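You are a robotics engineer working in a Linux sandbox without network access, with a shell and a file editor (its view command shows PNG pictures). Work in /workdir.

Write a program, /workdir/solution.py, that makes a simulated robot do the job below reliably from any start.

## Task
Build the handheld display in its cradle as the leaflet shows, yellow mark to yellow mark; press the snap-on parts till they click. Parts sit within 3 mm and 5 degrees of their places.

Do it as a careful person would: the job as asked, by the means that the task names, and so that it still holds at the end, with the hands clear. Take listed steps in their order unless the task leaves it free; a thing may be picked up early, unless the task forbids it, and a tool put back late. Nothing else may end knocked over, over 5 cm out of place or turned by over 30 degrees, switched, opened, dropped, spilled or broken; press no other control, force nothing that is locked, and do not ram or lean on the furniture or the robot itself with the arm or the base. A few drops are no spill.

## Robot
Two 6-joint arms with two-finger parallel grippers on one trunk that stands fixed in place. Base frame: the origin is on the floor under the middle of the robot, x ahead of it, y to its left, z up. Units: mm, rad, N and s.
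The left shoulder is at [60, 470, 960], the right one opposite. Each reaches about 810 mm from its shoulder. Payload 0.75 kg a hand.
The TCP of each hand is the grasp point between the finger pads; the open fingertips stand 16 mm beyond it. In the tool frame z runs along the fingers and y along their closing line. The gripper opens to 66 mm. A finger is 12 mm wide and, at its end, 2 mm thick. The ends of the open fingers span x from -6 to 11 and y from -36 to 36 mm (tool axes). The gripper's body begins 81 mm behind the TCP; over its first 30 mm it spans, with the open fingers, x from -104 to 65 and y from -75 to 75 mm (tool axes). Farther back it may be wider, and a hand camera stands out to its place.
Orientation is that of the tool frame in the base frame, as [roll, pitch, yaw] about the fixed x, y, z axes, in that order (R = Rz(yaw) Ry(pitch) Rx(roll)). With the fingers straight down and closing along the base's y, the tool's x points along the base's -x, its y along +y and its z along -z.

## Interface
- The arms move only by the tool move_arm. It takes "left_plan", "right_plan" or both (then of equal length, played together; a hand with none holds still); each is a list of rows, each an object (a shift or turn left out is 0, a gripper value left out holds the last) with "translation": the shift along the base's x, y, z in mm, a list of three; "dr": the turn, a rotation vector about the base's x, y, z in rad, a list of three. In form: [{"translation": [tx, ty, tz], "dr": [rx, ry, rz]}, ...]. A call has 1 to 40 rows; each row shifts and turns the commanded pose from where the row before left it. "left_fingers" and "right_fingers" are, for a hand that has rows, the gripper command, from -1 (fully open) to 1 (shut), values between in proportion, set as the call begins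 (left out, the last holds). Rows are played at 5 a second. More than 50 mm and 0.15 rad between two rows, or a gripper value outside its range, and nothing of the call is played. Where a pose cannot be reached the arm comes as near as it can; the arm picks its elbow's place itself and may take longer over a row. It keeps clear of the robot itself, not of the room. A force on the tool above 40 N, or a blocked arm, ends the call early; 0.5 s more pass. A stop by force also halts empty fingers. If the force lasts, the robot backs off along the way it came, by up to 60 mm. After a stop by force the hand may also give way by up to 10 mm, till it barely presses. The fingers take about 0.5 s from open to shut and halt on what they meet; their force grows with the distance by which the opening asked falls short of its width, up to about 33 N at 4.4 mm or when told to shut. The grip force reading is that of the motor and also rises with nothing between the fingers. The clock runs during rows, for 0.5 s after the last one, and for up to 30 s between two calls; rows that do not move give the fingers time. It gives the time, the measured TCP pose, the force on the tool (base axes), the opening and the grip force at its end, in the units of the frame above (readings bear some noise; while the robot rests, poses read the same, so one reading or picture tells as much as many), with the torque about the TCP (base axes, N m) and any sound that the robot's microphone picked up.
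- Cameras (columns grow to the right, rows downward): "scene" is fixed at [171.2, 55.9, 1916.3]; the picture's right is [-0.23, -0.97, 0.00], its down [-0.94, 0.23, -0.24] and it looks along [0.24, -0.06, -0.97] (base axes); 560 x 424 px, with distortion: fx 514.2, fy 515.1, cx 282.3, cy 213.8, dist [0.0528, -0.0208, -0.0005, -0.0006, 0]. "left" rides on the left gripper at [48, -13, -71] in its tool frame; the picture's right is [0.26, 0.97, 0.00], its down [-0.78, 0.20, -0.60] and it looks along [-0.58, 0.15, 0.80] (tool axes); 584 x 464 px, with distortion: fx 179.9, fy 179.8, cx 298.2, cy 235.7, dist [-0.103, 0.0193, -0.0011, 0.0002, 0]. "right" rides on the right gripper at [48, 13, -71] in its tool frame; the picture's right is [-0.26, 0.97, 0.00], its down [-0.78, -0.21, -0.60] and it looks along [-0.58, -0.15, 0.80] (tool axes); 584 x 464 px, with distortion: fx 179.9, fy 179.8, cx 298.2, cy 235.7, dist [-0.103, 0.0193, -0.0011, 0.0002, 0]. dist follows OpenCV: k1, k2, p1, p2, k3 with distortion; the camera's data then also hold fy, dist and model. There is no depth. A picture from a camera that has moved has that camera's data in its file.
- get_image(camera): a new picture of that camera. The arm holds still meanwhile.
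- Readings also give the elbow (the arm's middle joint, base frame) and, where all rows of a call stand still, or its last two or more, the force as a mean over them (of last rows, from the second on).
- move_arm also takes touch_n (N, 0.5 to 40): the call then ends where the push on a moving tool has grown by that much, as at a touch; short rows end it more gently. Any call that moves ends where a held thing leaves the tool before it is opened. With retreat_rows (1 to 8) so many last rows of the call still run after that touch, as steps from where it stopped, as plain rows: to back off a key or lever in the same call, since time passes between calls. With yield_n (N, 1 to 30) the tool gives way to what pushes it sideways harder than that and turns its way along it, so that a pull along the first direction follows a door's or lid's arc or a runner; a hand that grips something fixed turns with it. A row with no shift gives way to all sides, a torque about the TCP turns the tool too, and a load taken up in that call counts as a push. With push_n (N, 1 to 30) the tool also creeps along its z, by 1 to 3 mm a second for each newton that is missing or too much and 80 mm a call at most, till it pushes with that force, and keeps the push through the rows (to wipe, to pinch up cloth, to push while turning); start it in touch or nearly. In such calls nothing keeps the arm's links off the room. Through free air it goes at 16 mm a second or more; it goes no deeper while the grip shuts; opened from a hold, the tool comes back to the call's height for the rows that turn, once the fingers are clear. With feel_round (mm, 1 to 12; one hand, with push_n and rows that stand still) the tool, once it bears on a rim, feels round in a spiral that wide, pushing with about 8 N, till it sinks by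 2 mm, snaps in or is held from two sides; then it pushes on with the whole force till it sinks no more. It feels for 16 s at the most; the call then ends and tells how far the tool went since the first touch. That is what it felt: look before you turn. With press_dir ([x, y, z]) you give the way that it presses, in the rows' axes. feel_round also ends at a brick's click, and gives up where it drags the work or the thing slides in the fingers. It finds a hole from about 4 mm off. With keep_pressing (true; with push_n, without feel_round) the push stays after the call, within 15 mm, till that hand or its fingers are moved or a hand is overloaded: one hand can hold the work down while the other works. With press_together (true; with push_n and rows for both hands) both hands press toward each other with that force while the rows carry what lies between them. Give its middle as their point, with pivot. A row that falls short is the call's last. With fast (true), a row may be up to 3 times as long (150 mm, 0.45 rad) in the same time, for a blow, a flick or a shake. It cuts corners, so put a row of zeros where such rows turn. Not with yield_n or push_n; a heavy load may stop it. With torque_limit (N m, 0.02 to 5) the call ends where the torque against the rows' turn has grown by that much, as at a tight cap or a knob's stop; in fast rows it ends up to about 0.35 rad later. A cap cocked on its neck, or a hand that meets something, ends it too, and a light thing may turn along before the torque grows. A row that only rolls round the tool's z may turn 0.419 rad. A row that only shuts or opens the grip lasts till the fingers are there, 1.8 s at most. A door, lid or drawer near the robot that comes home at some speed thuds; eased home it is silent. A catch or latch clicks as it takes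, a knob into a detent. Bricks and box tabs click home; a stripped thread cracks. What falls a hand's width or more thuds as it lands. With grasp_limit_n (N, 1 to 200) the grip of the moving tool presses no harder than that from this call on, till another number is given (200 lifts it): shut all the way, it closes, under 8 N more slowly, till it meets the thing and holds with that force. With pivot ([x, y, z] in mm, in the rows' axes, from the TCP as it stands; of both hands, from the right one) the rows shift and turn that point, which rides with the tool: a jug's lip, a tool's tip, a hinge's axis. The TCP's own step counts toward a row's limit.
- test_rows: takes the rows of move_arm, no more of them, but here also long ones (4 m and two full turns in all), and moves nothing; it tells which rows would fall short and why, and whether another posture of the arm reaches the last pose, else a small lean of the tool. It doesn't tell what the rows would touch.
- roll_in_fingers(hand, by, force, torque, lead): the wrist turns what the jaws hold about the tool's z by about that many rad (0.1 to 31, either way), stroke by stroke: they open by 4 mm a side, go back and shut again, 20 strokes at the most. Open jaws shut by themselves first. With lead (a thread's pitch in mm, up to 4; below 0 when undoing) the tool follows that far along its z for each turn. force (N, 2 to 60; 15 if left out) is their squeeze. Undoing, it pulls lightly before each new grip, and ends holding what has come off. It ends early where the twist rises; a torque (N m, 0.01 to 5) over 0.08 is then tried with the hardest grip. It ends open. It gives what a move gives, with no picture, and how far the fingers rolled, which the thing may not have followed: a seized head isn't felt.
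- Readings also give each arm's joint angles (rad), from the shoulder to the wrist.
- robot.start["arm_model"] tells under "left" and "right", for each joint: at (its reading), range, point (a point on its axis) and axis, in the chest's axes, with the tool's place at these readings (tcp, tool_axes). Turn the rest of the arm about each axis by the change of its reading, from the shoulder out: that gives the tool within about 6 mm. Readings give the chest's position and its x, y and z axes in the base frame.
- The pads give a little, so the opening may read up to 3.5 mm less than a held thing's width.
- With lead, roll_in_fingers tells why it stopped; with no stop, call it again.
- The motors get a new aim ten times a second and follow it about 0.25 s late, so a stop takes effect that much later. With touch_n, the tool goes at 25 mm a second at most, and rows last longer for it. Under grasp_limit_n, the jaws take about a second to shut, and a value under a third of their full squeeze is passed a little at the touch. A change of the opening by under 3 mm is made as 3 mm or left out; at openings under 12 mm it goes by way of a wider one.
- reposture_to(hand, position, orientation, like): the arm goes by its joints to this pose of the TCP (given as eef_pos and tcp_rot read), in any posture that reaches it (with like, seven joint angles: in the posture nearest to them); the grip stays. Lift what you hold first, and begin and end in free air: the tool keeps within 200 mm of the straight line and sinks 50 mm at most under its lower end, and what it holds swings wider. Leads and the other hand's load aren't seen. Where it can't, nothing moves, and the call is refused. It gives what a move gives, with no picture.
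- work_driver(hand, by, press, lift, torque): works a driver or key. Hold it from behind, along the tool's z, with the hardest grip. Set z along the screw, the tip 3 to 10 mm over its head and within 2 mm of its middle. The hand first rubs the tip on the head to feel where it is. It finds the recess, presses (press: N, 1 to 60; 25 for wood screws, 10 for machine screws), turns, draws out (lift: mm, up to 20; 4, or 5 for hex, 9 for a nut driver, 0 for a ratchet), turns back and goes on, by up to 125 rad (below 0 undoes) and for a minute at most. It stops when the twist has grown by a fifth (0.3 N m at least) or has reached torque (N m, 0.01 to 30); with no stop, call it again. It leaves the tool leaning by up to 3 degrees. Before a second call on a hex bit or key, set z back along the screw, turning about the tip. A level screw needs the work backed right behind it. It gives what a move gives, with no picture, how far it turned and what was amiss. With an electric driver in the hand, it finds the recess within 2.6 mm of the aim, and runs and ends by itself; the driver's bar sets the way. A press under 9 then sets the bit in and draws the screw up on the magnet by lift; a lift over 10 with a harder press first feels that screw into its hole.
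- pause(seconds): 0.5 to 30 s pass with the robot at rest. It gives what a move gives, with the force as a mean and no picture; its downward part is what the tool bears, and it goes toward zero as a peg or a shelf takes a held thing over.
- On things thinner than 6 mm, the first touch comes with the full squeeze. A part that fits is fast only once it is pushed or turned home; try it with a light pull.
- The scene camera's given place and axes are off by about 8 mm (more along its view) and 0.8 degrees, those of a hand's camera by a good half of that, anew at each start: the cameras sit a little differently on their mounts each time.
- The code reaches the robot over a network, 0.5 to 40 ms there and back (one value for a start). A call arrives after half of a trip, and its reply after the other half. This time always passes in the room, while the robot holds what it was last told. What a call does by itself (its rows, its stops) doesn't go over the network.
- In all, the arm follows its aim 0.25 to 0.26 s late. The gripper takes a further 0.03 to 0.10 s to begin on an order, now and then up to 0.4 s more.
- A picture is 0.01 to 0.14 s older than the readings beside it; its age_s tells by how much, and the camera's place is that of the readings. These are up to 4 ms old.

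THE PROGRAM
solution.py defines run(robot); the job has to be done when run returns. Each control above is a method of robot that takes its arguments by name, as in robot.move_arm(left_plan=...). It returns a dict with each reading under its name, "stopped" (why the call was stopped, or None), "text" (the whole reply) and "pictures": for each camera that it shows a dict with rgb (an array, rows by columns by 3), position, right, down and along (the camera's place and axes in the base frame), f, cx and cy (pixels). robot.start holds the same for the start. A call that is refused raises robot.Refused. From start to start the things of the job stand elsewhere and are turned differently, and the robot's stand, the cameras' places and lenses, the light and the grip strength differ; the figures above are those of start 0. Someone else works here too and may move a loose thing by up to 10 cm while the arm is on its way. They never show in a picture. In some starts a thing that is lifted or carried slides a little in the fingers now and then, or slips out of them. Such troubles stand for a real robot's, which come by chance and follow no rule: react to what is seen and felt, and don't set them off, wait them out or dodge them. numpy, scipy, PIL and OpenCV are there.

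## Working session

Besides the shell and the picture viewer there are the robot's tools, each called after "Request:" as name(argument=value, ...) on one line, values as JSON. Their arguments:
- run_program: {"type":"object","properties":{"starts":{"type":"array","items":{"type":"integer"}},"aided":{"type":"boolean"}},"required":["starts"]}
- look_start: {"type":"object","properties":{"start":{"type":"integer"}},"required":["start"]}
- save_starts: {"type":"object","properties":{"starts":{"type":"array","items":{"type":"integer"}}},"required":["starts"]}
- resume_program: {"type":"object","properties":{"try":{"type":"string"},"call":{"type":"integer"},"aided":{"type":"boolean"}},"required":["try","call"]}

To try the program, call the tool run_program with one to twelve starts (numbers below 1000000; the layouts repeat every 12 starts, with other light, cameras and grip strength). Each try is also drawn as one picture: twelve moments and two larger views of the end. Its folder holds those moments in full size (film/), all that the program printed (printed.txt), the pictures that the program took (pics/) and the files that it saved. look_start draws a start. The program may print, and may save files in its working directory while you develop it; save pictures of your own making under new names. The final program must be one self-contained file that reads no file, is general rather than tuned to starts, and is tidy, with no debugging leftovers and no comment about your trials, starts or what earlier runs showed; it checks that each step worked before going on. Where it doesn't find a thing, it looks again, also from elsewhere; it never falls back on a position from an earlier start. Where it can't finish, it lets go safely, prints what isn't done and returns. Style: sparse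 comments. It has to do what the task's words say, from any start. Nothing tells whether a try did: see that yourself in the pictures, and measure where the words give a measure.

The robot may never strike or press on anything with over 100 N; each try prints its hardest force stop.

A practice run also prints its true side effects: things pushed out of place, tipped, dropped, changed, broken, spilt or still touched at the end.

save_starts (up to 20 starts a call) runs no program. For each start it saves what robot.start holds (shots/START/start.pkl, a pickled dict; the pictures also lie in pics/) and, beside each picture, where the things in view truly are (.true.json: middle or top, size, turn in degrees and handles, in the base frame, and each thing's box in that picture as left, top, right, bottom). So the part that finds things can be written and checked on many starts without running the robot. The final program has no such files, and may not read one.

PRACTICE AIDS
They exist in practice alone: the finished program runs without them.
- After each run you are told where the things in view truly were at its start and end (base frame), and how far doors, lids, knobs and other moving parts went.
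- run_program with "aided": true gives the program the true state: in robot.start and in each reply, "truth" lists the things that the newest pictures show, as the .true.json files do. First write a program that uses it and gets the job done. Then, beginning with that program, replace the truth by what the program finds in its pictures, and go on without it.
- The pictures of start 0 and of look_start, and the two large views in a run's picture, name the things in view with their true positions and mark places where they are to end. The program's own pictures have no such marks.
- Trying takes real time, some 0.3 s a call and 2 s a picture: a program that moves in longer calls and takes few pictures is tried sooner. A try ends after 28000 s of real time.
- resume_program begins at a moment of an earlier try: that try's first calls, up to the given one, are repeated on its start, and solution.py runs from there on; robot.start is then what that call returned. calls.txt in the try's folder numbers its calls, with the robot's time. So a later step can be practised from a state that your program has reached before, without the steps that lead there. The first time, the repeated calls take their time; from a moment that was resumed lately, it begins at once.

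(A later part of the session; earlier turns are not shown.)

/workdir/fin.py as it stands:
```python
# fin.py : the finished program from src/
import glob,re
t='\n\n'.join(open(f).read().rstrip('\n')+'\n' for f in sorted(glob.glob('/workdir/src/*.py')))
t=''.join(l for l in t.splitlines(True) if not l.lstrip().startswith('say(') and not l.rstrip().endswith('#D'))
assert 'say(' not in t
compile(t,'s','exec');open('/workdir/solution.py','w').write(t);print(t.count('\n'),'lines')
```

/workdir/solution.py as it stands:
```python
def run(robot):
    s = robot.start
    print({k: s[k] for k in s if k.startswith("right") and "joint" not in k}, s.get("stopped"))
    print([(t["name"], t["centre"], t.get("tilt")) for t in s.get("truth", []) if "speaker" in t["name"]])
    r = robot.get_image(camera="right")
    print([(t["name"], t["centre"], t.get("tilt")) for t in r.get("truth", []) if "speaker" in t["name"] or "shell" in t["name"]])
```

Request:
resume_program(try="048_start198", call=142, aided=true)

```text
start 198: the program ran to its end; ended at 408 s after 1 calls; force stops 0; side effects: unit shell is still touched; picture: runs/050_start198/film.png
truly, at the start (base frame, mm): back shell middle [423.0, -239.0, 752.0], turned -105.0 degrees; round speaker middle [503.0, -395.0, 745.0], turned -77.0 degrees; white spacer middle [619.0, -227.0, 752.0], turned -88.0 degrees; white spacer middle [621.0, -279.0, 752.0], turned -88.0 degrees; white spacer middle [622.0, -331.0, 752.0], turned -88.0 degrees; white spacer middle [624.0, -383.0, 752.0], turned -88.0 degrees; circuit board middle [432.0, 340.0, 771.0], turned -65.0 degrees; light guide middle [494.0, 413.0, 758.0], turned -70.0 degrees; diffuser middle [530.0, 328.0, 757.0], turned -67.0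 degrees; black screen middle [567.0, 244.0, 758.0], turned -64.0 degrees; battery middle [444.0, -396.0, 745.0], turned -76.0 degrees; backlight frame middle [490.0, 207.0, 763.0], turned -67.0 degrees; steel bezel middle [608.0, 362.0, 756.0], turned -67.0 degrees; front cover middle [525.0, -284.0, 751.0], turned -94.0 degrees; red key cap middle [669.0, -226.0, 752.0], turned -88.0 degrees; yellow key cap middle [671.0, -278.0, 752.0], turned -88.0 degrees
truly, at the end (base frame, mm): back shell middle [501.0, -9.0, 798.0], turned -91.0 degrees; round speaker middle [501.0, -38.0, 796.0], turned -47.0 degrees; white spacer middle [619.0, -227.0, 752.0], turned -88.0 degrees; white spacer middle [621.0, -279.0, 752.0], turned -88.0 degrees; white spacer middle [622.0, -331.0, 752.0], turned -88.0 degrees; white spacer middle [624.0, -383.0, 752.0], turned -88.0 degrees; circuit board middle [432.0, 340.0, 771.0], turned -65.0 degrees; light guide middle [494.0, 413.0, 758.0], turned -70.0 degrees; diffuser middle [530.0, 328.0, 757.0], turned -67.0 degrees; black screen middle [567.0, 244.0, 758.0], turned -64.0 degrees; battery middle [444.0, -396.0, 745.0], turned -76.0 degrees; backlight frame middle [490.0, 207.0, 763.0], turned -67.0 degrees; steel bezel middle [608.0, 362.0, 756.0], turned -67.0 degrees; front cover middle [525.0, -284.0, 751.0], turned -94.0 degrees; red key cap middle [669.0, -226.0, 752.0], turned -88.0 degrees; yellow key cap middle [671.0, -278.0, 752.0], turned -88.0 degrees
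{'right_eef_pos': [497.0, -45.0, 804.6], 'right_tcp_rot': [3.063, -0.515, 1.44], 'right_contact_force': [3.4, 3.4, -5.8], 'right_ft_torque': [0.09, -0.07, -0.06], 'right_gripper_width': 33.6, 'right_grip_force': 19.9, 'right_elbow': [263.1, -306.1, 1120.0]} None
[('round speaker', [501.0, -38.0, 796.0], 3)]
[('back shell', [501.0, -9.0, 798.0], 3), ('round speaker', [501.0, -38.0, 796.0], 3)]
```

Request:
resume_program(try="048_start198", call=153, aided=true)

```text
start 198: the program ran to its end; ended at 421 s after 1 calls; force stops 0; side effects: unit shell is still touched; picture: runs/051_start198/film.png
truly, at the start (base frame, mm): back shell middle [423.0, -239.0, 752.0], turned -105.0 degrees; round speaker middle [503.0, -395.0, 745.0], turned -77.0 degrees; white spacer middle [619.0, -227.0, 752.0], turned -88.0 degrees; white spacer middle [621.0, -279.0, 752.0], turned -88.0 degrees; white spacer middle [622.0, -331.0, 752.0], turned -88.0 degrees; white spacer middle [624.0, -383.0, 752.0], turned -88.0 degrees; circuit board middle [432.0, 340.0, 771.0], turned -65.0 degrees; light guide middle [494.0, 413.0, 758.0], turned -70.0 degrees; diffuser middle [530.0, 328.0, 757.0], turned -67.0 degrees; black screen middle [567.0, 244.0, 758.0], turned -64.0 degrees; battery middle [444.0, -396.0, 745.0], turned -76.0 degrees; backlight frame middle [490.0, 207.0, 763.0], turned -67.0 degrees; steel bezel middle [608.0, 362.0, 756.0], turned -67.0 degrees; front cover middle [525.0, -284.0, 751.0], turned -94.0 degrees; red key cap middle [669.0, -226.0, 752.0], turned -88.0 degrees; yellow key cap middle [671.0, -278.0, 752.0], turned -88.0 degrees
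truly, at the end (base frame, mm): back shell middle [504.0, -9.0, 798.0], turned -90.0 degrees; round speaker middle [505.0, -38.0, 798.0], turned -47.0 degrees; white spacer middle [619.0, -227.0, 752.0], turned -88.0 degrees; white spacer middle [621.0, -279.0, 752.0], turned -88.0 degrees; white spacer middle [622.0, -331.0, 752.0], turned -88.0 degrees; white spacer middle [624.0, -383.0, 752.0], turned -88.0 degrees; circuit board middle [432.0, 340.0, 771.0], turned -65.0 degrees; light guide middle [494.0, 413.0, 758.0], turned -70.0 degrees; diffuser middle [530.0, 328.0, 757.0], turned -67.0 degrees; black screen middle [567.0, 244.0, 758.0], turned -64.0 degrees; battery middle [444.0, -396.0, 745.0], turned -76.0 degrees; backlight frame middle [490.0, 207.0, 763.0], turned -67.0 degrees; steel bezel middle [608.0, 362.0, 756.0], turned -67.0 degrees; front cover middle [525.0, -284.0, 751.0], turned -94.0 degrees; red key cap middle [669.0, -226.0, 752.0], turned -88.0 degrees; yellow key cap middle [671.0, -278.0, 752.0], turned -88.0 degrees
{'right_eef_pos': [500.9, -45.0, 806.5], 'right_tcp_rot': [3.105, -0.485, 1.429], 'right_contact_force': [9.9, 7.9, -4.9], 'right_ft_torque': [-0.03, 0.14, 0.06], 'right_gripper_width': 33.4, 'right_grip_force': 19.7, 'right_elbow': [268.1, -305.1, 1111.0]} None
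[('round speaker', [505.0, -38.0, 798.0], 5)]
[('back shell', [504.0, -9.0, 798.0], 5), ('round speaker', [505.0, -38.0, 798.0], 5)]
```

View /workdir/runs/049_start198/film.png

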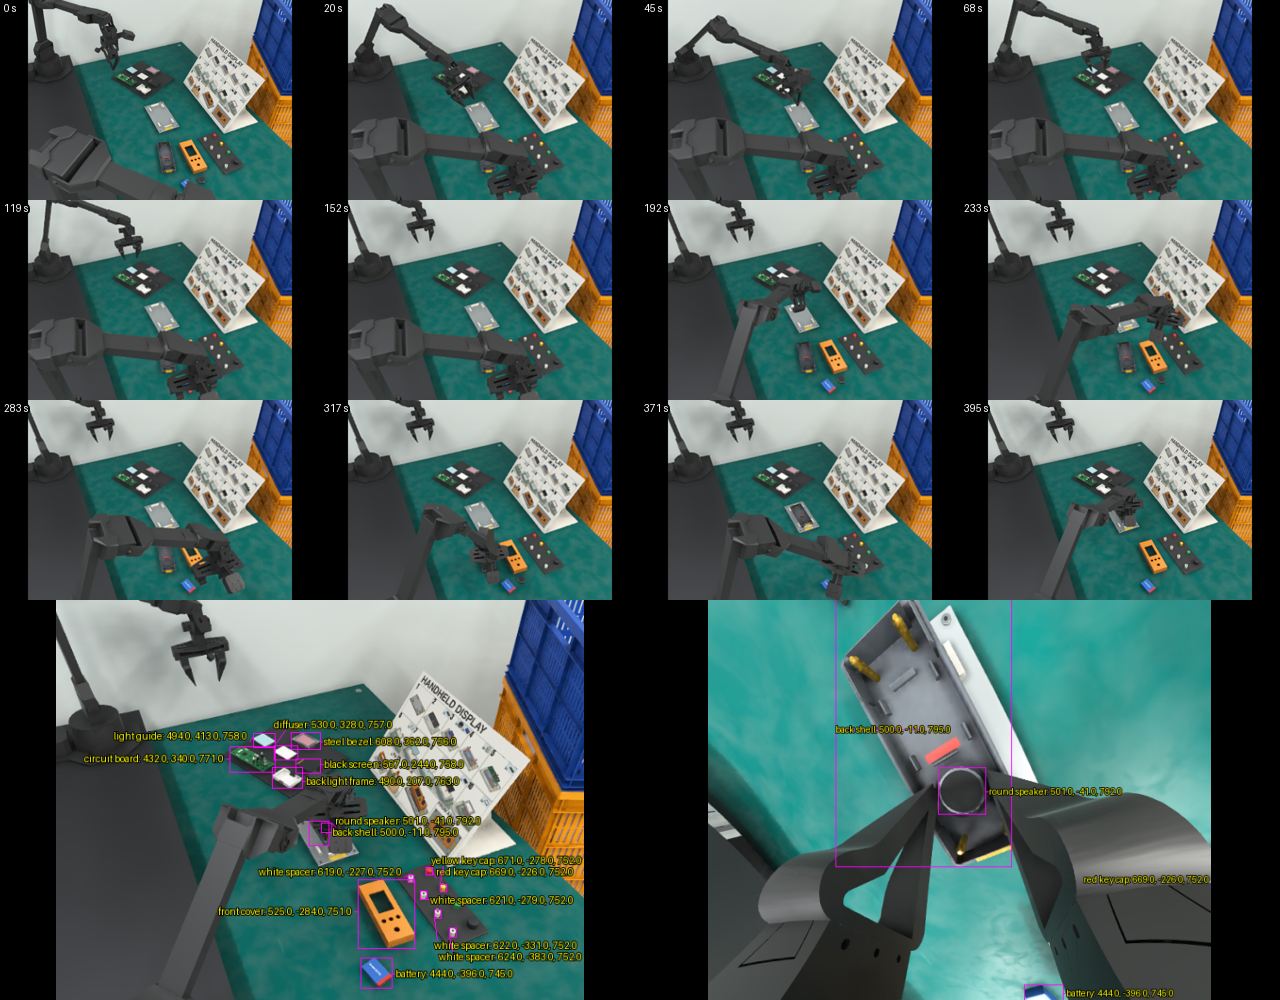

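Request:
resume_program(try="048_start198", call=129, aided=true)

```text
start 198: the program ran to its end; ended at 391 s after 1 calls; force stops 0; side effects: unit speaker is still touched; picture: runs/052_start198/film.png
truly, at the start (base frame, mm): back shell middle [423.0, -239.0, 752.0], turned -105.0 degrees; round speaker middle [503.0, -395.0, 745.0], turned -77.0 degrees; white spacer middle [619.0, -227.0, 752.0], turned -88.0 degrees; white spacer middle [621.0, -279.0, 752.0], turned -88.0 degrees; white spacer middle [622.0, -331.0, 752.0], turned -88.0 degrees; white spacer middle [624.0, -383.0, 752.0], turned -88.0 degrees; circuit board middle [432.0, 340.0, 771.0], turned -65.0 degrees; light guide middle [494.0, 413.0, 758.0], turned -70.0 degrees; diffuser middle [530.0, 328.0, 757.0], turned -67.0 degrees; black screen middle [567.0, 244.0, 758.0], turned -64.0 degrees; battery middle [444.0, -396.0, 745.0], turned -76.0 degrees; backlight frame middle [490.0, 207.0, 763.0], turned -67.0 degrees; steel bezel middle [608.0, 362.0, 756.0], turned -67.0 degrees; front cover middle [525.0, -284.0, 751.0], turned -94.0 degrees; red key cap middle [669.0, -226.0, 752.0], turned -88.0 degrees; yellow key cap middle [671.0, -278.0, 752.0], turned -88.0 degrees
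truly, at the end (base frame, mm): back shell middle [501.0, -10.0, 762.0], turned -90.0 degrees; round speaker middle [501.0, -39.0, 760.0], turned -47.0 degrees; white spacer middle [619.0, -227.0, 752.0], turned -88.0 degrees; white spacer middle [621.0, -279.0, 752.0], turned -88.0 degrees; white spacer middle [622.0, -331.0, 752.0], turned -88.0 degrees; white spacer middle [624.0, -383.0, 752.0], turned -88.0 degrees; circuit board middle [432.0, 340.0, 771.0], turned -65.0 degrees; light guide middle [494.0, 413.0, 758.0], turned -70.0 degrees; diffuser middle [530.0, 328.0, 757.0], turned -67.0 degrees; black screen middle [567.0, 244.0, 758.0], turned -64.0 degrees; battery middle [444.0, -396.0, 745.0], turned -76.0 degrees; backlight frame middle [490.0, 207.0, 763.0], turned -67.0 degrees; steel bezel middle [608.0, 362.0, 756.0], turned -67.0 degrees; front cover middle [525.0, -284.0, 751.0], turned -94.0 degrees; red key cap middle [669.0, -226.0, 752.0], turned -88.0 degrees; yellow key cap middle [671.0, -278.0, 752.0], turned -88.0 degrees
{'right_eef_pos': [499.7, -45.0, 773.3], 'right_tcp_rot': [-3.121, -0.402, 1.384], 'right_contact_force': [-14.6, -10.9, 7.0], 'right_ft_torque': [0.12, -0.15, -0.03], 'right_gripper_width': 26.2, 'right_grip_force': 18.9, 'right_elbow': [278.1, -294.1, 1083.0]} None
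[('round speaker', [501.0, -39.0, 760.0], 5)]
[('back shell', [501.0, -10.0, 762.0], 0), ('round speaker', [501.0, -39.0, 760.0], 5)]
```

Request:
resume_program(try="048_start198", call=130, aided=true)

```text
start 198: the program ran to its end; ended at 393 s after 1 calls; force stops 0; side effects: unit shell is still touched; picture: runs/053_start198/film.png
truly, at the start (base frame, mm): back shell middle [423.0, -239.0, 752.0], turned -105.0 degrees; round speaker middle [503.0, -395.0, 745.0], turned -77.0 degrees; white spacer middle [619.0, -227.0, 752.0], turned -88.0 degrees; white spacer middle [621.0, -279.0, 752.0], turned -88.0 degrees; white spacer middle [622.0, -331.0, 752.0], turned -88.0 degrees; white spacer middle [624.0, -383.0, 752.0], turned -88.0 degrees; circuit board middle [432.0, 340.0, 771.0], turned -65.0 degrees; light guide middle [494.0, 413.0, 758.0], turned -70.0 degrees; diffuser middle [530.0, 328.0, 757.0], turned -67.0 degrees; black screen middle [567.0, 244.0, 758.0], turned -64.0 degrees; battery middle [444.0, -396.0, 745.0], turned -76.0 degrees; backlight frame middle [490.0, 207.0, 763.0], turned -67.0 degrees; steel bezel middle [608.0, 362.0, 756.0], turned -67.0 degrees; front cover middle [525.0, -284.0, 751.0], turned -94.0 degrees; red key cap middle [669.0, -226.0, 752.0], turned -88.0 degrees; yellow key cap middle [671.0, -278.0, 752.0], turned -88.0 degrees
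truly, at the end (base frame, mm): back shell middle [500.0, -9.0, 762.0], turned -90.0 degrees; round speaker middle [501.0, -39.0, 759.0], turned -47.0 degrees; white spacer middle [619.0, -227.0, 752.0], turned -88.0 degrees; white spacer middle [621.0, -279.0, 752.0], turned -88.0 degrees; white spacer middle [622.0, -331.0, 752.0], turned -88.0 degrees; white spacer middle [624.0, -383.0, 752.0], turned -88.0 degrees; circuit board middle [432.0, 340.0, 771.0], turned -65.0 degrees; light guide middle [494.0, 413.0, 758.0], turned -70.0 degrees; diffuser middle [530.0, 328.0, 757.0], turned -67.0 degrees; black screen middle [567.0, 244.0, 758.0], turned -64.0 degrees; battery middle [444.0, -396.0, 745.0], turned -76.0 degrees; backlight frame middle [490.0, 207.0, 763.0], turned -67.0 degrees; steel bezel middle [608.0, 362.0, 756.0], turned -67.0 degrees; front cover middle [525.0, -284.0, 751.0], turned -94.0 degrees; red key cap middle [669.0, -226.0, 752.0], turned -88.0 degrees; yellow key cap middle [671.0, -278.0, 752.0], turned -88.0 degrees
{'right_eef_pos': [499.2, -45.3, 768.0], 'right_tcp_rot': [-3.117, -0.393, 1.391], 'right_contact_force': [-8.8, -6.9, 4.5], 'right_mean force': [-12.77, -9.49, 3.67], 'right_ft_torque': [0.1, 0.07, 0.09], 'right_gripper_width': 33.6, 'right_grip_force': 27.5, 'right_elbow': [278.9, -293.0, 1079.2]} None
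[('round speaker', [501.0, -39.0, 759.0], 0)]
[('back shell', [500.0, -9.0, 762.0], 0), ('round speaker', [501.0, -39.0, 759.0], 0)]
```

```bash
cd /workdir && python3 fin.py && cmp solution.py tmp/final_a.py && wc -l solution.py && ls src && grep -n "def " solution.py
```

```text
2019 lines
2019 solution.py
a_head.py
b_solids.py
c_parts.py
d_vision.py
e_belief.py
f_arm.py
g_scene.py
h_job.py
23:def pose(p=(0, 0, 0), rot=None):
31:def rotation(v):
35:def twist(d):
39:def untwist(T):
43:def gap(A, B):
48:def inv(T):
52:def apply(T, pts):
56:def flat(x, y, z, yaw=0.0):
60:def leaning(heading, lean):
65:def yaw_of(T):
69:def tilt_of(T):
73:def shifted(T, d):
77:def wrap(a, period=2 * np.pi):
81:def norm(v):
85:def adjoint(T):
91:def root(covariance):
101:    def __init__(self, pts, colour=None, cuts=(), edges=True, vague=False):
114:    def span(self, origin, rays):
123:    def hit(self, origin, rays):
138:    def __init__(self, solids, step=2.5, glossy=False):
152:def loft(*layers):
156:def rect(length, width, x=0.0, y=0.0, corner=0.0):
164:def disc(diameter, x=0.0, y=0.0):
170:def slab(outline, z0, z1, *looks, **options):
174:def cast(scene, origin, rays):
204:def guide(length, width, x, y, z0, z1, z2, vague=False):
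210:def cradle_shape():
218:def shell_shape():
230:def board_shape():
243:def frame_shape():
249:def bezel_shape():
254:def cover_shape():
260:def finger_shape(side):
261:    def across(x, z):
273:def bore(colour):
277:def cap_shape(colour):
281:def rolled(shape, angle):
283:    def moved(solid):
325:def floor(colour):
332:def rest(kind=None):
363:    def __init__(self, picture):
373:    def pixels(self, q):
382:    def project(self, pts):
385:    def rays(self, uv):
396:    def shows(self, uv, margin=3):
400:    def image(self, scale):
406:def lookup(image, uv):
417:    def __init__(self, view, group, others=(), scale=1, most=900):
451:    def response(self, reach):
465:    def bleed(self):
470:    def jacobian(self, frame):
478:def peaks(table, centre, width):
491:def search(table, J, weight, spread):
513:    def __init__(self, view, group, frame, doubt, others=()):
547:def tint(rgb):
552:def colours(view, shape, T, others):
562:def shaded(view, shape, T, others):
571:def unlike(seen, expected):
579:def likeness(view, shape, T, others):
588:def unexplained(view, shape, scene):
602:def standing_out(view, painted, shape, T, others):
609:def mismatch(view, corners, scenes):
623:def dimple(view, face):
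630:def slopes(image):
638:def sketch(bodies, eye, centre, cells):
644:def sightings(view, shape, foot, ground, period, count):
659:    def match(plan, rows, columns):
665:    def bodies(x, y):
693:    def __init__(self):
696:    def join(self, member, sigmas):
702:    def rows(self, *blocks):
708:    def loosen(self, slot, sigmas):
711:    def rewrite(self, slot, H):
716:    def update(self, H, miss, noise):
739:    def listen(self, reply):
761:    def __init__(self, robot, side, belief, ear):
777:    def correct(self, change):
780:    def chain(self, q):
790:    def hand(self, q=None, errors=None):
796:    def camera(self, errors=None):
800:    def sensitivity(self, frame, in_hand):
809:    def look(self):
820:    def joints(self, goal, seed, model=None):
833:    def solve(self, goal, spare=0):
848:    def at_ease(self, goal, lift):
852:    def near(self, goal):
858:    def call(self, control, **arguments):
864:    def stated_pose(self, reply):
868:    def read(self, reply):
879:    def lag(self, q, way):
886:    def load(q):
889:    def take_control(self, q):
897:    def lose_control(self):
900:    def sense(self, trust):
908:    def play(self, rows, **options):
918:    def send(self, commands, **options):
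931:    def follow(self, path):
955:    def nudge(self, point, target):
979:    def shift(self, d):
983:    def bear(self, force, shifts=np.zeros((3, 3))):
988:    def press(self, point):
1001:    def move(self, goal, pace=30):
1020:    def fingers(self):
1024:    def set_opening(self, opening, rows=3, **options):
1037:    def __init__(self, belief, kind, T):
1043:    def become(self, kind):
1047:    def correct(self, change):
1050:    def pose(self):
1053:    def rests_on(self, other):
1058:    def __init__(self, robot):
1062:    def add(self, kind, T):
1066:    def bodies(self, without=None):
1069:    def loosen(self, thing, sigmas):
1075:    def reset(self, thing, T, sigmas, parent=None, holder=None):
1083:    def evidence(fit, view, softness=1):
1092:    def measure(self, arm, view, thing, slack=np.zeros(6), least=0.4):
1121:    def fit_fingers(self, arm, view):
1137:    def assess(self, arm, view, kind, first, lie, ground, scenery=()):
1150:    def candidates(self, arm, view, kind):
1201:def station(arm, place):
1206:def raised(T, height):
1210:def bearing(arm, point):
1214:def grip_pose(step, heading, lean, skew=0):
1221:def apart(T, others):
1225:def wide(step):
1229:def spread(thing, sideways, upward, tilt, turn):
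1238:    def __init__(self, robot):
1242:    def seat(self, step):
1245:    def entry(self, arm, step):
1260:    def home(self, thing):
1268:    def clearance(point, things):
1272:    def surface(self, points, without=None):
1278:    def free_spot(self, thing):
1284:    def backdrop(self, thing):
1294:    def headroom(self, hand, opening, without):
1300:    def cramp(self, hand, opening, thing):
1305:    def ease(self, arm, hand, opening, thing):
1315:    def plan(self, step, thing):
1317:        def ways(T, opening):
1335:    def lookout(self, point, back, heights=(105,)):
1350:    def travel(self, arm, goal):
1363:    def rise(arm, level=CARRY):
1368:    def approach(self, arm, goal):
1376:    def make_way(self, arm):
1381:    def park(self, arm):
1386:    def lower(arm, point, target, mouth=0, leeway=1.0):
1412:    def align(self, arm, view, without=None):
1420:    def inspect(self, arm, thing, least=0.4, loose=True):
1427:    def slack(thing):
1432:    def jostle(self):
1444:    def calibrate(self, arm):
1470:    def survey(self, arm):
1482:    def vacant(self, kind, T, things):
1486:    def assign(self, found):
1503:    def place_holders(self):
1512:    def at_rest(self, thing, shape, T):
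1526:    def strays(self, arm, view, painted, step, thing, kind):
1547:    def recognise(self, arm, view, step, thing):
1549:        def unexplained_share(kind, T):
1580:    def closer_looks(self, step, thing, spots):
1582:        def sight(arm, goal):
1595:    def find(self, step, thing):
1614:    def shade(self, arm, thing, face):
1621:    def adopt(self, thing, sighting):
1641:    def holds(arm, step):
1644:    def check_hold(self, arm, step):
1648:    def take(self, arm, step, thing, heading, lean, skew=0):
1685:    def resting_places(self, step, thing, rolls):
1701:    def put_down(self, arm, step, thing, rolls=(0,)):
1721:    def slide(self, arm, step, held):
1733:    def put(self, arm, step, thing, turn):
1735:        def goal(height):
1767:    def settle(self, step, thing, loose):
1773:    def overlook(self, arm, step, thing):
1784:    def touch(self, arm, spot, opening, heading, lean):
1796:    def lies_flat(self, arm, step, thing, heading, lean):
1812:    def bring(self, step, thing, plan):
1820:    def finish(self, step, thing, plan):
1845:    def vantage(self, thing, side):
1859:    def look_at_ends(self, thing):
1872:    def grips(step, thing):
1886:    def retrieve(self, step, thing):
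1912:    def shift_cover(self):
1924:    def recover(self, thing):
1934:    def attempt(self, step, thing, lost):
1960:    def install(self, step):
1986:    def prepare(self):
1998:    def withdraw(self):
2010:def run(robot):
```

```bash
cd /workdir && sed -n 1,22p solution.py && sed -n 285,335p solution.py && sed -n 730,1035p solution.py
```

```text
"""Assembles the handheld display in its cradle, guided by the two hand cameras."""
from collections import namedtuple
from contextlib import suppress
from copy import copy
from itertools import product

import cv2
import numpy as np
from numpy.lib.stride_tricks import sliding_window_view
from scipy.linalg import block_diag
from scipy.ndimage import gaussian_filter1d
from scipy.optimize import linprog
from scipy.spatial import ConvexHull
from scipy.spatial.transform import Rotation

cv2.setNumThreads(1)
DEG = np.pi / 180
LEVER = np.array([1, 1, 1, 150, 150, 150])


# ---------------------------------------------------------------- poses (4 x 4, mm)


    T = twist(np.array([0, 0, 0, 0, angle, 0]))
    corners = apply(T, shape.corners)
    T[:3, 3] = -(corners[:, 0].min() + corners[:, 0].max()) / 2, 0, -corners[:, 2].min()
    return Shape([moved(solid) for solid in shape.solids], 1.5, shape.glossy)


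SHAPES = {
    "panel holder": Shape([slab(rect(284, 244), 0, 5, FOAM),
                           *(slab(rect(*pedestal), 5, 17, PINK) for pedestal in PEDESTALS.values())]),
    "peg holder": Shape([slab(rect(208, 96), 0, 6, FOAM)]),
    "cradle": cradle_shape(),
    "shell": shell_shape(),
    "speaker": Shape([slab(disc(28), 0, 9.9, (190, 200, 200)), slab(disc(24.3), 9.9, 10, (72, 75, 78))]),
    "held speaker": Shape([slab(disc(25.6), 0, 10, (72, 75, 78))]),
    "battery": Shape([slab(rect(44, 33.5, -2.8), 0, 9.8, (90, 145, 230)), slab(rect(5.6, 33.5, 22), 0, 9.8, RED),
                      slab(rect(34, 4.5, -3), 9.8, 9.82, (140, 175, 235), edges=False)]),
    "spacer": Shape([slab(disc(12), 0, 13, WHITE, [slab(disc(5.5), -0.01, 13.01, (110, 110, 110))])], 1.5),
    "board": board_shape(),
    "frame": frame_shape(),
    "light guide": Shape([slab(rect(58, 40), 0, 3, (190, 230, 245))]),
    "diffuser": Shape([slab(rect(58, 40), 0, 1, WHITE)]),
    "screen": Shape([slab(rect(58, 40), 0, 2, (38, 42, 46)), slab(rect(4.2, 28.4, -26.9), 2, 2.2, (215, 160, 50))],
                    glossy=True),
    "bezel": bezel_shape(),
    "cover": cover_shape(),
    "red cap": cap_shape(RED),
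    "yellow cap": cap_shape(YELLOW),
    "green cap": cap_shape((80, 185, 110)),
    "knob": Shape([slab(disc(21.5), 0.1, 15.9, (35, 37, 42)), slab(disc(21.4), 15.9, 16, (70, 70, 75)),
                   slab(disc(21.4), 0, 0.1, (70, 70, 75), bore((40, 40, 45)), edges=False)], 1.5),
}
SMALL = ("spacer", "red cap", "yellow cap", "green cap", "knob")
TIPPED = {"tipped " + kind: rolled(SHAPES[kind], np.pi / 2) for kind in (*SMALL, "speaker")}
BORED = SMALL[1:]
FLIPPED = {"flipped " + kind: rolled(SHAPES[kind], np.pi) for kind in (*BORED, "speaker", "screen", "board")}
SHAPES.update(TIPPED | FLIPPED)
FINGERS = [finger_shape(side) for side in SIDES]


def floor(colour):
    return [(Shape([slab(rect(300, 300), -1, 0, colour, edges=False)]), np.eye(4))]


SHADOW = (Shape([slab(rect(2000, 2000), -1, 0.05, np.multiply(BENCH, 0.65), edges=False)]), flat(0, 0, BENCH_Z))


def rest(kind=None):
    """What lies right under a part that waits on a foam holder."""
    depth = 8 if kind == "bezel" else 12 if kind else 0
    solids = [slab(rect(190, 120) if kind else rect(60, 60), -depth - 5, -depth, FOAM, edges=False)]

class Lost(Trouble):
    """A part is not where it should be."""


class Ear:
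    """Keeps track of whether the part being fitted has clicked home and stayed there."""
    clicked = False

    def listen(self, reply):
        heard = " ".join(line for line in reply["text"].splitlines() if line.startswith("heard"))
        if "snap" in heard or "pop" in heard:
            self.clicked = heard.rfind("snap") > heard.rfind("pop")
        return reply


class Arm:
    """An arm with its calibration. Joint angles `q` are as the motors read; poses are of the true fingers."""
    # joint offsets, sag of shoulder and elbow, twists of base and tool, a local twist, the camera's mount
    DOUBT = np.r_[[0.04] * 6, 0.01, 0.01, [3] * 3, [0.008] * 3, [2] * 3, [0.008] * 3, [0.35] * 3, [0.002] * 3,
                  5, 5, 8, [0.012] * 3]
    LOCAL, MOUNT = slice(20, 26), slice(26, 32)
    LONGEST = 597
    FRICTION = np.array([2.6, 0, 6, 2.7, 4.5, 2.5]) / 1000
    PLAY = np.array([2.7, 24, 7.4, 2, 3.9, 3.4]) / 1000
    GAIN = np.array([0.62, 0.92, 0.8, 0.68, 0.62, 0.8])
    CREEP = np.array([0.11, 0, 0.08, 0.16, 0.2, 0.09])
    STIFFNESS = np.array([240, 240, 227, 190, 190, 190]) * 1000
    REVERSAL = np.array([0.8, 0.5, 3, 2, 2, 2]) / 1000
    SCATTER = np.array([1.5, 2, 2, 2.5, 3, 3]) / 1000

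    def __init__(self, robot, side, belief, ear):
        self.robot, self.side, self.belief, self.ear = robot, side, belief, ear
        self.sign = 1 if side == "left" else -1
        model, chest = robot.start["arm_model"][side], np.array(robot.start["chest position"])
        self.real = [i for i, (low, high) in enumerate(model["range"]) if high > low]
        self.zero, self.range, points, axes = (np.array(model[k])[self.real] for k in ("at", "range", "point", "axis"))
        self.points, self.axes = points + chest, axes / norm(axes)[:, None]
        self.tool = pose(model["tcp"] + chest, Rotation.from_matrix(np.transpose(model["tool_axes"])).as_matrix())
        self.mount = inv(self.stated_pose(robot.start)) @ View(robot.start["pictures"][side]).T
        self.errors, self.slot = np.zeros(len(self.DOUBT)), belief.join(self, self.DOUBT)
        self.trail, self.shoulder_play = np.array([0, 5, 7, -1, 0, 0]) / 1000, 0.045
        self.way, self.strain = np.zeros(6), np.zeros(6)
        self.command, self.adrift = None, False
        self.read(robot.start)
        self.last_look, self.origin = self.hand(), self.hand()[:3, 3]

    def correct(self, change):
        self.errors += change

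    def chain(self, q):
        """The tool pose that the robot reckons with, and its Jacobian."""
        T, centres, axes = np.eye(4), np.empty((6, 3)), np.empty((6, 3))
        for i, angle in enumerate(q - self.zero):
            centres[i], axes[i] = apply(T, self.points[i]), T[:3, :3] @ self.axes[i]
            R = rotation(self.axes[i] * angle)
            T = T @ pose(self.points[i] - R @ self.points[i], R)
        T = T @ self.tool
        return T, np.c_[np.cross(axes, T[:3, 3] - centres), axes].T

    def hand(self, q=None, errors=None):
        q, e = self.q if q is None else q, self.errors if errors is None else errors
        sag = np.r_[0, e[6] * (np.sin(q[1]) - 0.7), e[7] * (np.sin(q[1] + q[2]) - 1), 0, 0, 0]
        base = pose(self.points[1])
        return base @ twist(e[8:14]) @ inv(base) @ self.chain(q + e[:6] + sag)[0] @ twist(e[14:20]) @ twist(e[20:26])

    def camera(self, errors=None):
        e = self.errors if errors is None else errors
        return self.hand(errors=e) @ self.mount @ twist(e[self.MOUNT])

    def sensitivity(self, frame, in_hand):
        """How each of the arm's errors makes a body at `frame` seem twisted to the camera."""
        T = self.camera()
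        steps = np.diag(self.DOUBT) * 1e-3
        J = np.array([untwist(inv(T) @ self.camera(self.errors + d)) / d.sum() for d in steps]).T
        if in_hand:
            J[:, :self.MOUNT.start] = 0
        return -adjoint(inv(frame) @ T) @ J

    def look(self):
        keep = 0.9 * np.exp(-norm(gap(self.last_look, self.hand()) * LEVER) / 150)
        slot = slice(self.slot.start + self.LOCAL.start, self.slot.start + self.LOCAL.stop)
        self.belief.rewrite(slot, self.belief.rows((slot, keep * np.eye(6))))
        self.belief.loosen(slot, np.sqrt(1 - keep ** 2) * self.DOUBT[self.LOCAL])
        self.errors[self.LOCAL] *= keep
        self.last_look = self.hand()
        view = View(self.call("get_image", camera=self.side)["pictures"][self.side])
        view.T, view.fingers = self.camera(), self.fingers()
        return view

    def joints(self, goal, seed, model=None):
        q = np.array(seed, float)
        for _ in range(40):
            T, J = self.chain(q)
            miss = gap(model(q) if model else T, goal)
            if np.abs(miss * LEVER).max() < 0.005:
                return q
            J = J * LEVER[:, None]
            step = np.linalg.solve(J.T @ J + 25 * np.eye(6), J.T @ (miss * LEVER))
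            q += step * min(1, 0.5 / np.abs(step).max())
            q[2] = max(q[2], 0.25)
        return None

    def solve(self, goal, spare=0):
        """Joint angles well within the arm's limits that put the fingers at `goal`, or None."""
        wrist = apply(goal, (0, 0, -200)) - self.points[1]
        if norm(wrist) > self.LONGEST + 15:
            return None
        waist = -self.sign * np.arctan2(wrist[1], wrist[0])
        roll = wrap(waist + self.sign * np.arctan2(-goal[1, 0], -goal[0, 0]))
        q = self.joints(goal, (waist, 0.5, 1.1, 0, 1.4, roll), self.hand)
        if q is None:
            return None
        q = wrap(q)
        wrist = apply(self.chain(q)[0], (0, 0, -200)) - self.points[1]
        within = (q > self.range[:, 0] + 0.015) & (q < self.range[:, 1] - 0.015)
        return q if within.all() and q[4] > 0.1 and norm(wrist) < self.LONGEST - spare else None

    def at_ease(self, goal, lift):
        """Whether `goal` and the pose over it can be reached with the wrist bent; a straight one spins the forearm."""
        return all(q is not None and q[4] > 0.3 for q in (self.solve(shifted(goal, (0, 0, z))) for z in (0, lift)))

    def near(self, goal):
        """`goal`, or else a pose at the same place that is within reach; failing that, the present one."""
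        goals = (goal @ pose((0, 0, 0), rotation(axis * angle * DEG))
                 for angle in (0, 8, -8, 20, -20, 40, -40) for axis in np.eye(3)[1:])
        return next((T for T in goals if self.solve(T) is not None), self.hand())

    def call(self, control, **arguments):
        try:
            return self.ear.listen(getattr(self.robot, control)(**arguments))
        except self.robot.Refused as refusal:
            raise Trouble("%s was refused (%s)" % (control, refusal)) from refusal

    def stated_pose(self, reply):
        turn = Rotation.from_euler("xyz", reply[self.side + "_tcp_rot"])
        return pose(reply[self.side + "_eef_pos"], turn.as_matrix())

    def read(self, reply):
        """The joint readings are coarse, so the tool's pose refines them."""
        angles = np.array(reply[self.side + "_joint angles"])[self.real]
        T, J = self.chain(angles)
        weight = 1 / np.array([0.05] * 3 + [0.0007] * 3) ** 2
        miss = gap(T, self.stated_pose(reply))
        self.q = angles + np.linalg.solve((J.T * weight) @ J + np.eye(6) / 0.0005 ** 2, (J.T * weight) @ miss)
        self.opening = reply[self.side + "_gripper_width"]
        self.force = np.array(reply[self.side + "_contact_force"])
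        self.reply = reply

    def lag(self, q, way):
        """How far the joints rest from their command after turning the given way."""
        lag = self.trail - self.FRICTION * way
        lag[1] += self.shoulder_play * self.load(q) * (1 - way[1]) / 2
        return lag

    @staticmethod
    def load(q):
        return 0.2 + 0.45 * np.sin(q[1] + 0.2) + 0.35 * np.sin(q[1] + q[2])

    def take_control(self, q):
        """Goes to `q` in free air, after which the robot's commanded pose is known."""
        command, like = q - self.lag(q, self.way), np.zeros(7)
        T, like[self.real] = self.chain(command)[0], q
        self.read(self.call("reposture_to", hand=self.side, position=T[:3, 3].tolist(), like=like.tolist(),
                            orientation=Rotation.from_matrix(T[:3, :3]).as_euler("xyz").tolist()))
        self.aim, self.command, self.adrift = q, command, False

    def lose_control(self):
        self.aim, self.command, self.adrift = self.q, self.q - self.lag(self.q, self.way), True

    def sense(self, trust):
        """The force reading shows how far the shoulder and the elbow have taken up their play."""
        shoulder, elbow = -self.force @ self.chain(self.q)[1][:3, 1:3] / self.STIFFNESS[1:3]
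        surprise = elbow + 0.0025 - self.strain[2]
        self.strain[2] += surprise * np.clip(abs(surprise) / 0.018, trust, 0.8)
        if shoulder < -0.005:
            self.strain[1] = min(self.strain[1], self.PLAY[1] + shoulder)

    def play(self, rows, **options):
        """Returns whether all rows were played."""
        self.origin = self.hand()[:3, 3]
        self.read(self.call("move_arm", **{self.side + "_plan": rows}, **options))
        if self.reply["stopped"]:
            self.lose_control()
            if "left the tool" in self.reply["stopped"]:
                raise Lost("the part slipped from the fingers")
        return not self.reply["stopped"]

    def send(self, commands, **options):
        if any(q is None for q in commands):
            raise Trouble("a pose is out of reach")
        rows, T = [], self.chain(self.command)[0]
        for q in commands:
            step, T = gap(T, self.chain(q)[0]), self.chain(q)[0]
            count = int(max(norm(step[:3]) / 49, norm(step[3:]) / 0.148)) + 1
            rows += [{"translation": (step[:3] / count).tolist(), "dr": (step[3:] / count).tolist()}] * count
        if not all(self.play(rows[i:i + 40], **options) for i in range(0, len(rows), 40)):
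            return False
        self.command = commands[-1]
        return True

    def follow(self, path):
        """Drives through the joint angles in `path`, with each joint's friction taken up ahead."""
        self.aim = np.r_[self.q[0], self.aim[1:]]
        self.way[0] = 0
        commands = []
        for q in path:
            way = np.clip(self.way + (q - self.aim) / self.REVERSAL, -1, 1)
            if abs(way[1] - self.way[1]) > 0.5:
                commands.append(self.aim - self.lag(self.aim, way))
            self.aim, self.way = q, way
            commands.append(q - self.lag(q, way))
        if not self.send([*commands, commands[-1]]):
            raise Trouble("the %s arm met something" % self.side)
        if self.adrift:
            self.take_control(self.aim)
        J = self.chain(self.q)[1] / np.array([0.4] * 3 + [0.006] * 3)[:, None]
        miss = 0.6 * np.linalg.solve(J.T @ J + np.diag(self.SCATTER ** -2), J.T @ J @ (self.q - self.aim))
        if self.way[1] < 0.9:
            self.shoulder_play += 0.36 * (self.q - self.aim)[1] * (self.way[1] < -0.9)
            miss *= [0, 0, 0.2, 0.2, 0.2, 0.2]
        self.trail += miss * [0.3, 1, 1, 1, 1, 1]
        self.strain = self.PLAY * self.way
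        self.sense(0.42)

    def nudge(self, point, target):
        """One short step down that brings `point` of the hand to `target`, allowing for the joints' play.

        The commanded orientation stays as it is, because any turn scatters the arm by a millimetre.
        """
        before, command, (T, J) = self.q, self.command, self.chain(self.command)
        miss, per_mm = target - apply(self.hand(), point), np.linalg.inv(J)[:, :3]
        effect = np.array([apply(self.hand(before + d), point) - target + miss for d in 1e-3 * np.eye(6)]) * 1e3
        shift, rng = miss, np.random.default_rng(0)
        for width in (4, 1.2, 0.3):
            trial = np.vstack([shift, shift + width * rng.standard_normal((1500, 3))])
            strain = self.strain + trial @ per_mm.T
            turned = self.GAIN * (strain - np.clip(strain, -self.PLAY, self.PLAY)) + self.CREEP * strain
            risk = np.c_[0.1 * (trial - miss * [0, 0, 1]), 80 * np.maximum(self.PLAY[1] - strain[:, 1], 0),
                         0.5 * np.minimum(np.abs(strain[:, 2]) / self.PLAY[2], 1.15) ** 2]
            shift = trial[norm(np.c_[(turned @ effect - miss) * [1, 1, 0.5], risk]).argmin()]
        self.send([self.joints(shifted(T, shift), command)])
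        turned = self.q - before
        limit, slid = self.PLAY + 0.12 * np.abs(turned), np.minimum(np.abs(turned) / 0.0025, 1)
        self.strain = np.clip(self.strain + self.command - command - turned, -limit, limit)
        self.strain += 0.66 * slid * (np.sign(turned) * limit - self.strain)
        self.sense(0.22)
        self.aim, self.way = self.q, np.where(slid > 0.3, np.sign(turned), self.way)

    def shift(self, d):
        self.send([self.joints(shifted(self.chain(self.command)[0], d), self.command)])
        self.aim = self.q

    def bear(self, force, shifts=np.zeros((3, 3))):
        """The robot itself keeps a downward push through the shifts, which leaves its command unknown."""
        self.play([{"translation": d.tolist()} for d in shifts], push_n=force, press_dir=[0, 0, -1])
        self.lose_control()

    def press(self, point):
        """Leans straight down on `point` of the hand, harder and harder till it clicks, and eases off again."""
        rest, start, down = self.command, apply(self.hand(), point), np.array([0, 0, -1])
        wrench = np.r_[down, np.cross(start - self.hand()[:3, 3], down)]
        per_newton = wrench @ self.chain(self.q)[1] / self.STIFFNESS
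        for force in range(4, 54, 4):
            done = self.send([rest + force * per_newton] * 2)
            if self.ear.clicked or not done or norm((apply(self.hand(), point) - start)[:2]) > 4:
                break
        if done:
            self.send([rest + share * force * per_newton for share in (0.75, 0.5, 0.25, 0, 0)])
        self.aim = self.q

    def move(self, goal, pace=30):
        """Moves the fingers to `goal`, at `pace` mm a row, their height changing evenly."""
        q = self.solve(goal)
        if q is None:
            raise Trouble("a pose is out of reach")
        if norm(gap(self.hand(self.aim), self.hand())[:3]) > 4:
            self.aim = self.q
        start = self.hand(self.aim)
        count = int(1.4 * max(norm(gap(start, goal)[:3]) / pace, np.abs(q - self.aim).max() / 0.1)) + 1
        path = []
        for s in (1 - np.cos(np.arange(1, count + 1) * np.pi / count)) / 2:
            between = self.aim + s * (q - self.aim)
            if count > 3:
                rise = start[2, 3] + s * (goal[2, 3] - start[2, 3]) - self.hand(between)[2, 3]
                bend = np.array([0, 1, 0, 0, -1, 0])
                between = between + bend * rise / (self.chain(between)[1][2] @ bend)
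            path.append(between)
        self.follow(path)

    def fingers(self):
        T = self.hand()
        return [(shape, T @ pose((0, side * self.opening / 2, 0))) for side, shape in zip(SIDES, FINGERS)]

    def set_opening(self, opening, rows=3, **options):
        options[self.side + "_fingers"] = float(np.clip(1 - opening / 33, -1, 1))
        self.send([self.command] * rows, **options)


# ---------------------------------------------------------------- the things and how they are seen

FUZZ = np.array([0.3, 0.3, 0.5, 0.005, 0.005, 0.004])


class Thing:
    """A body whose pose `T` is given in the base frame, or in the tool frame while a hand holds it."""
```

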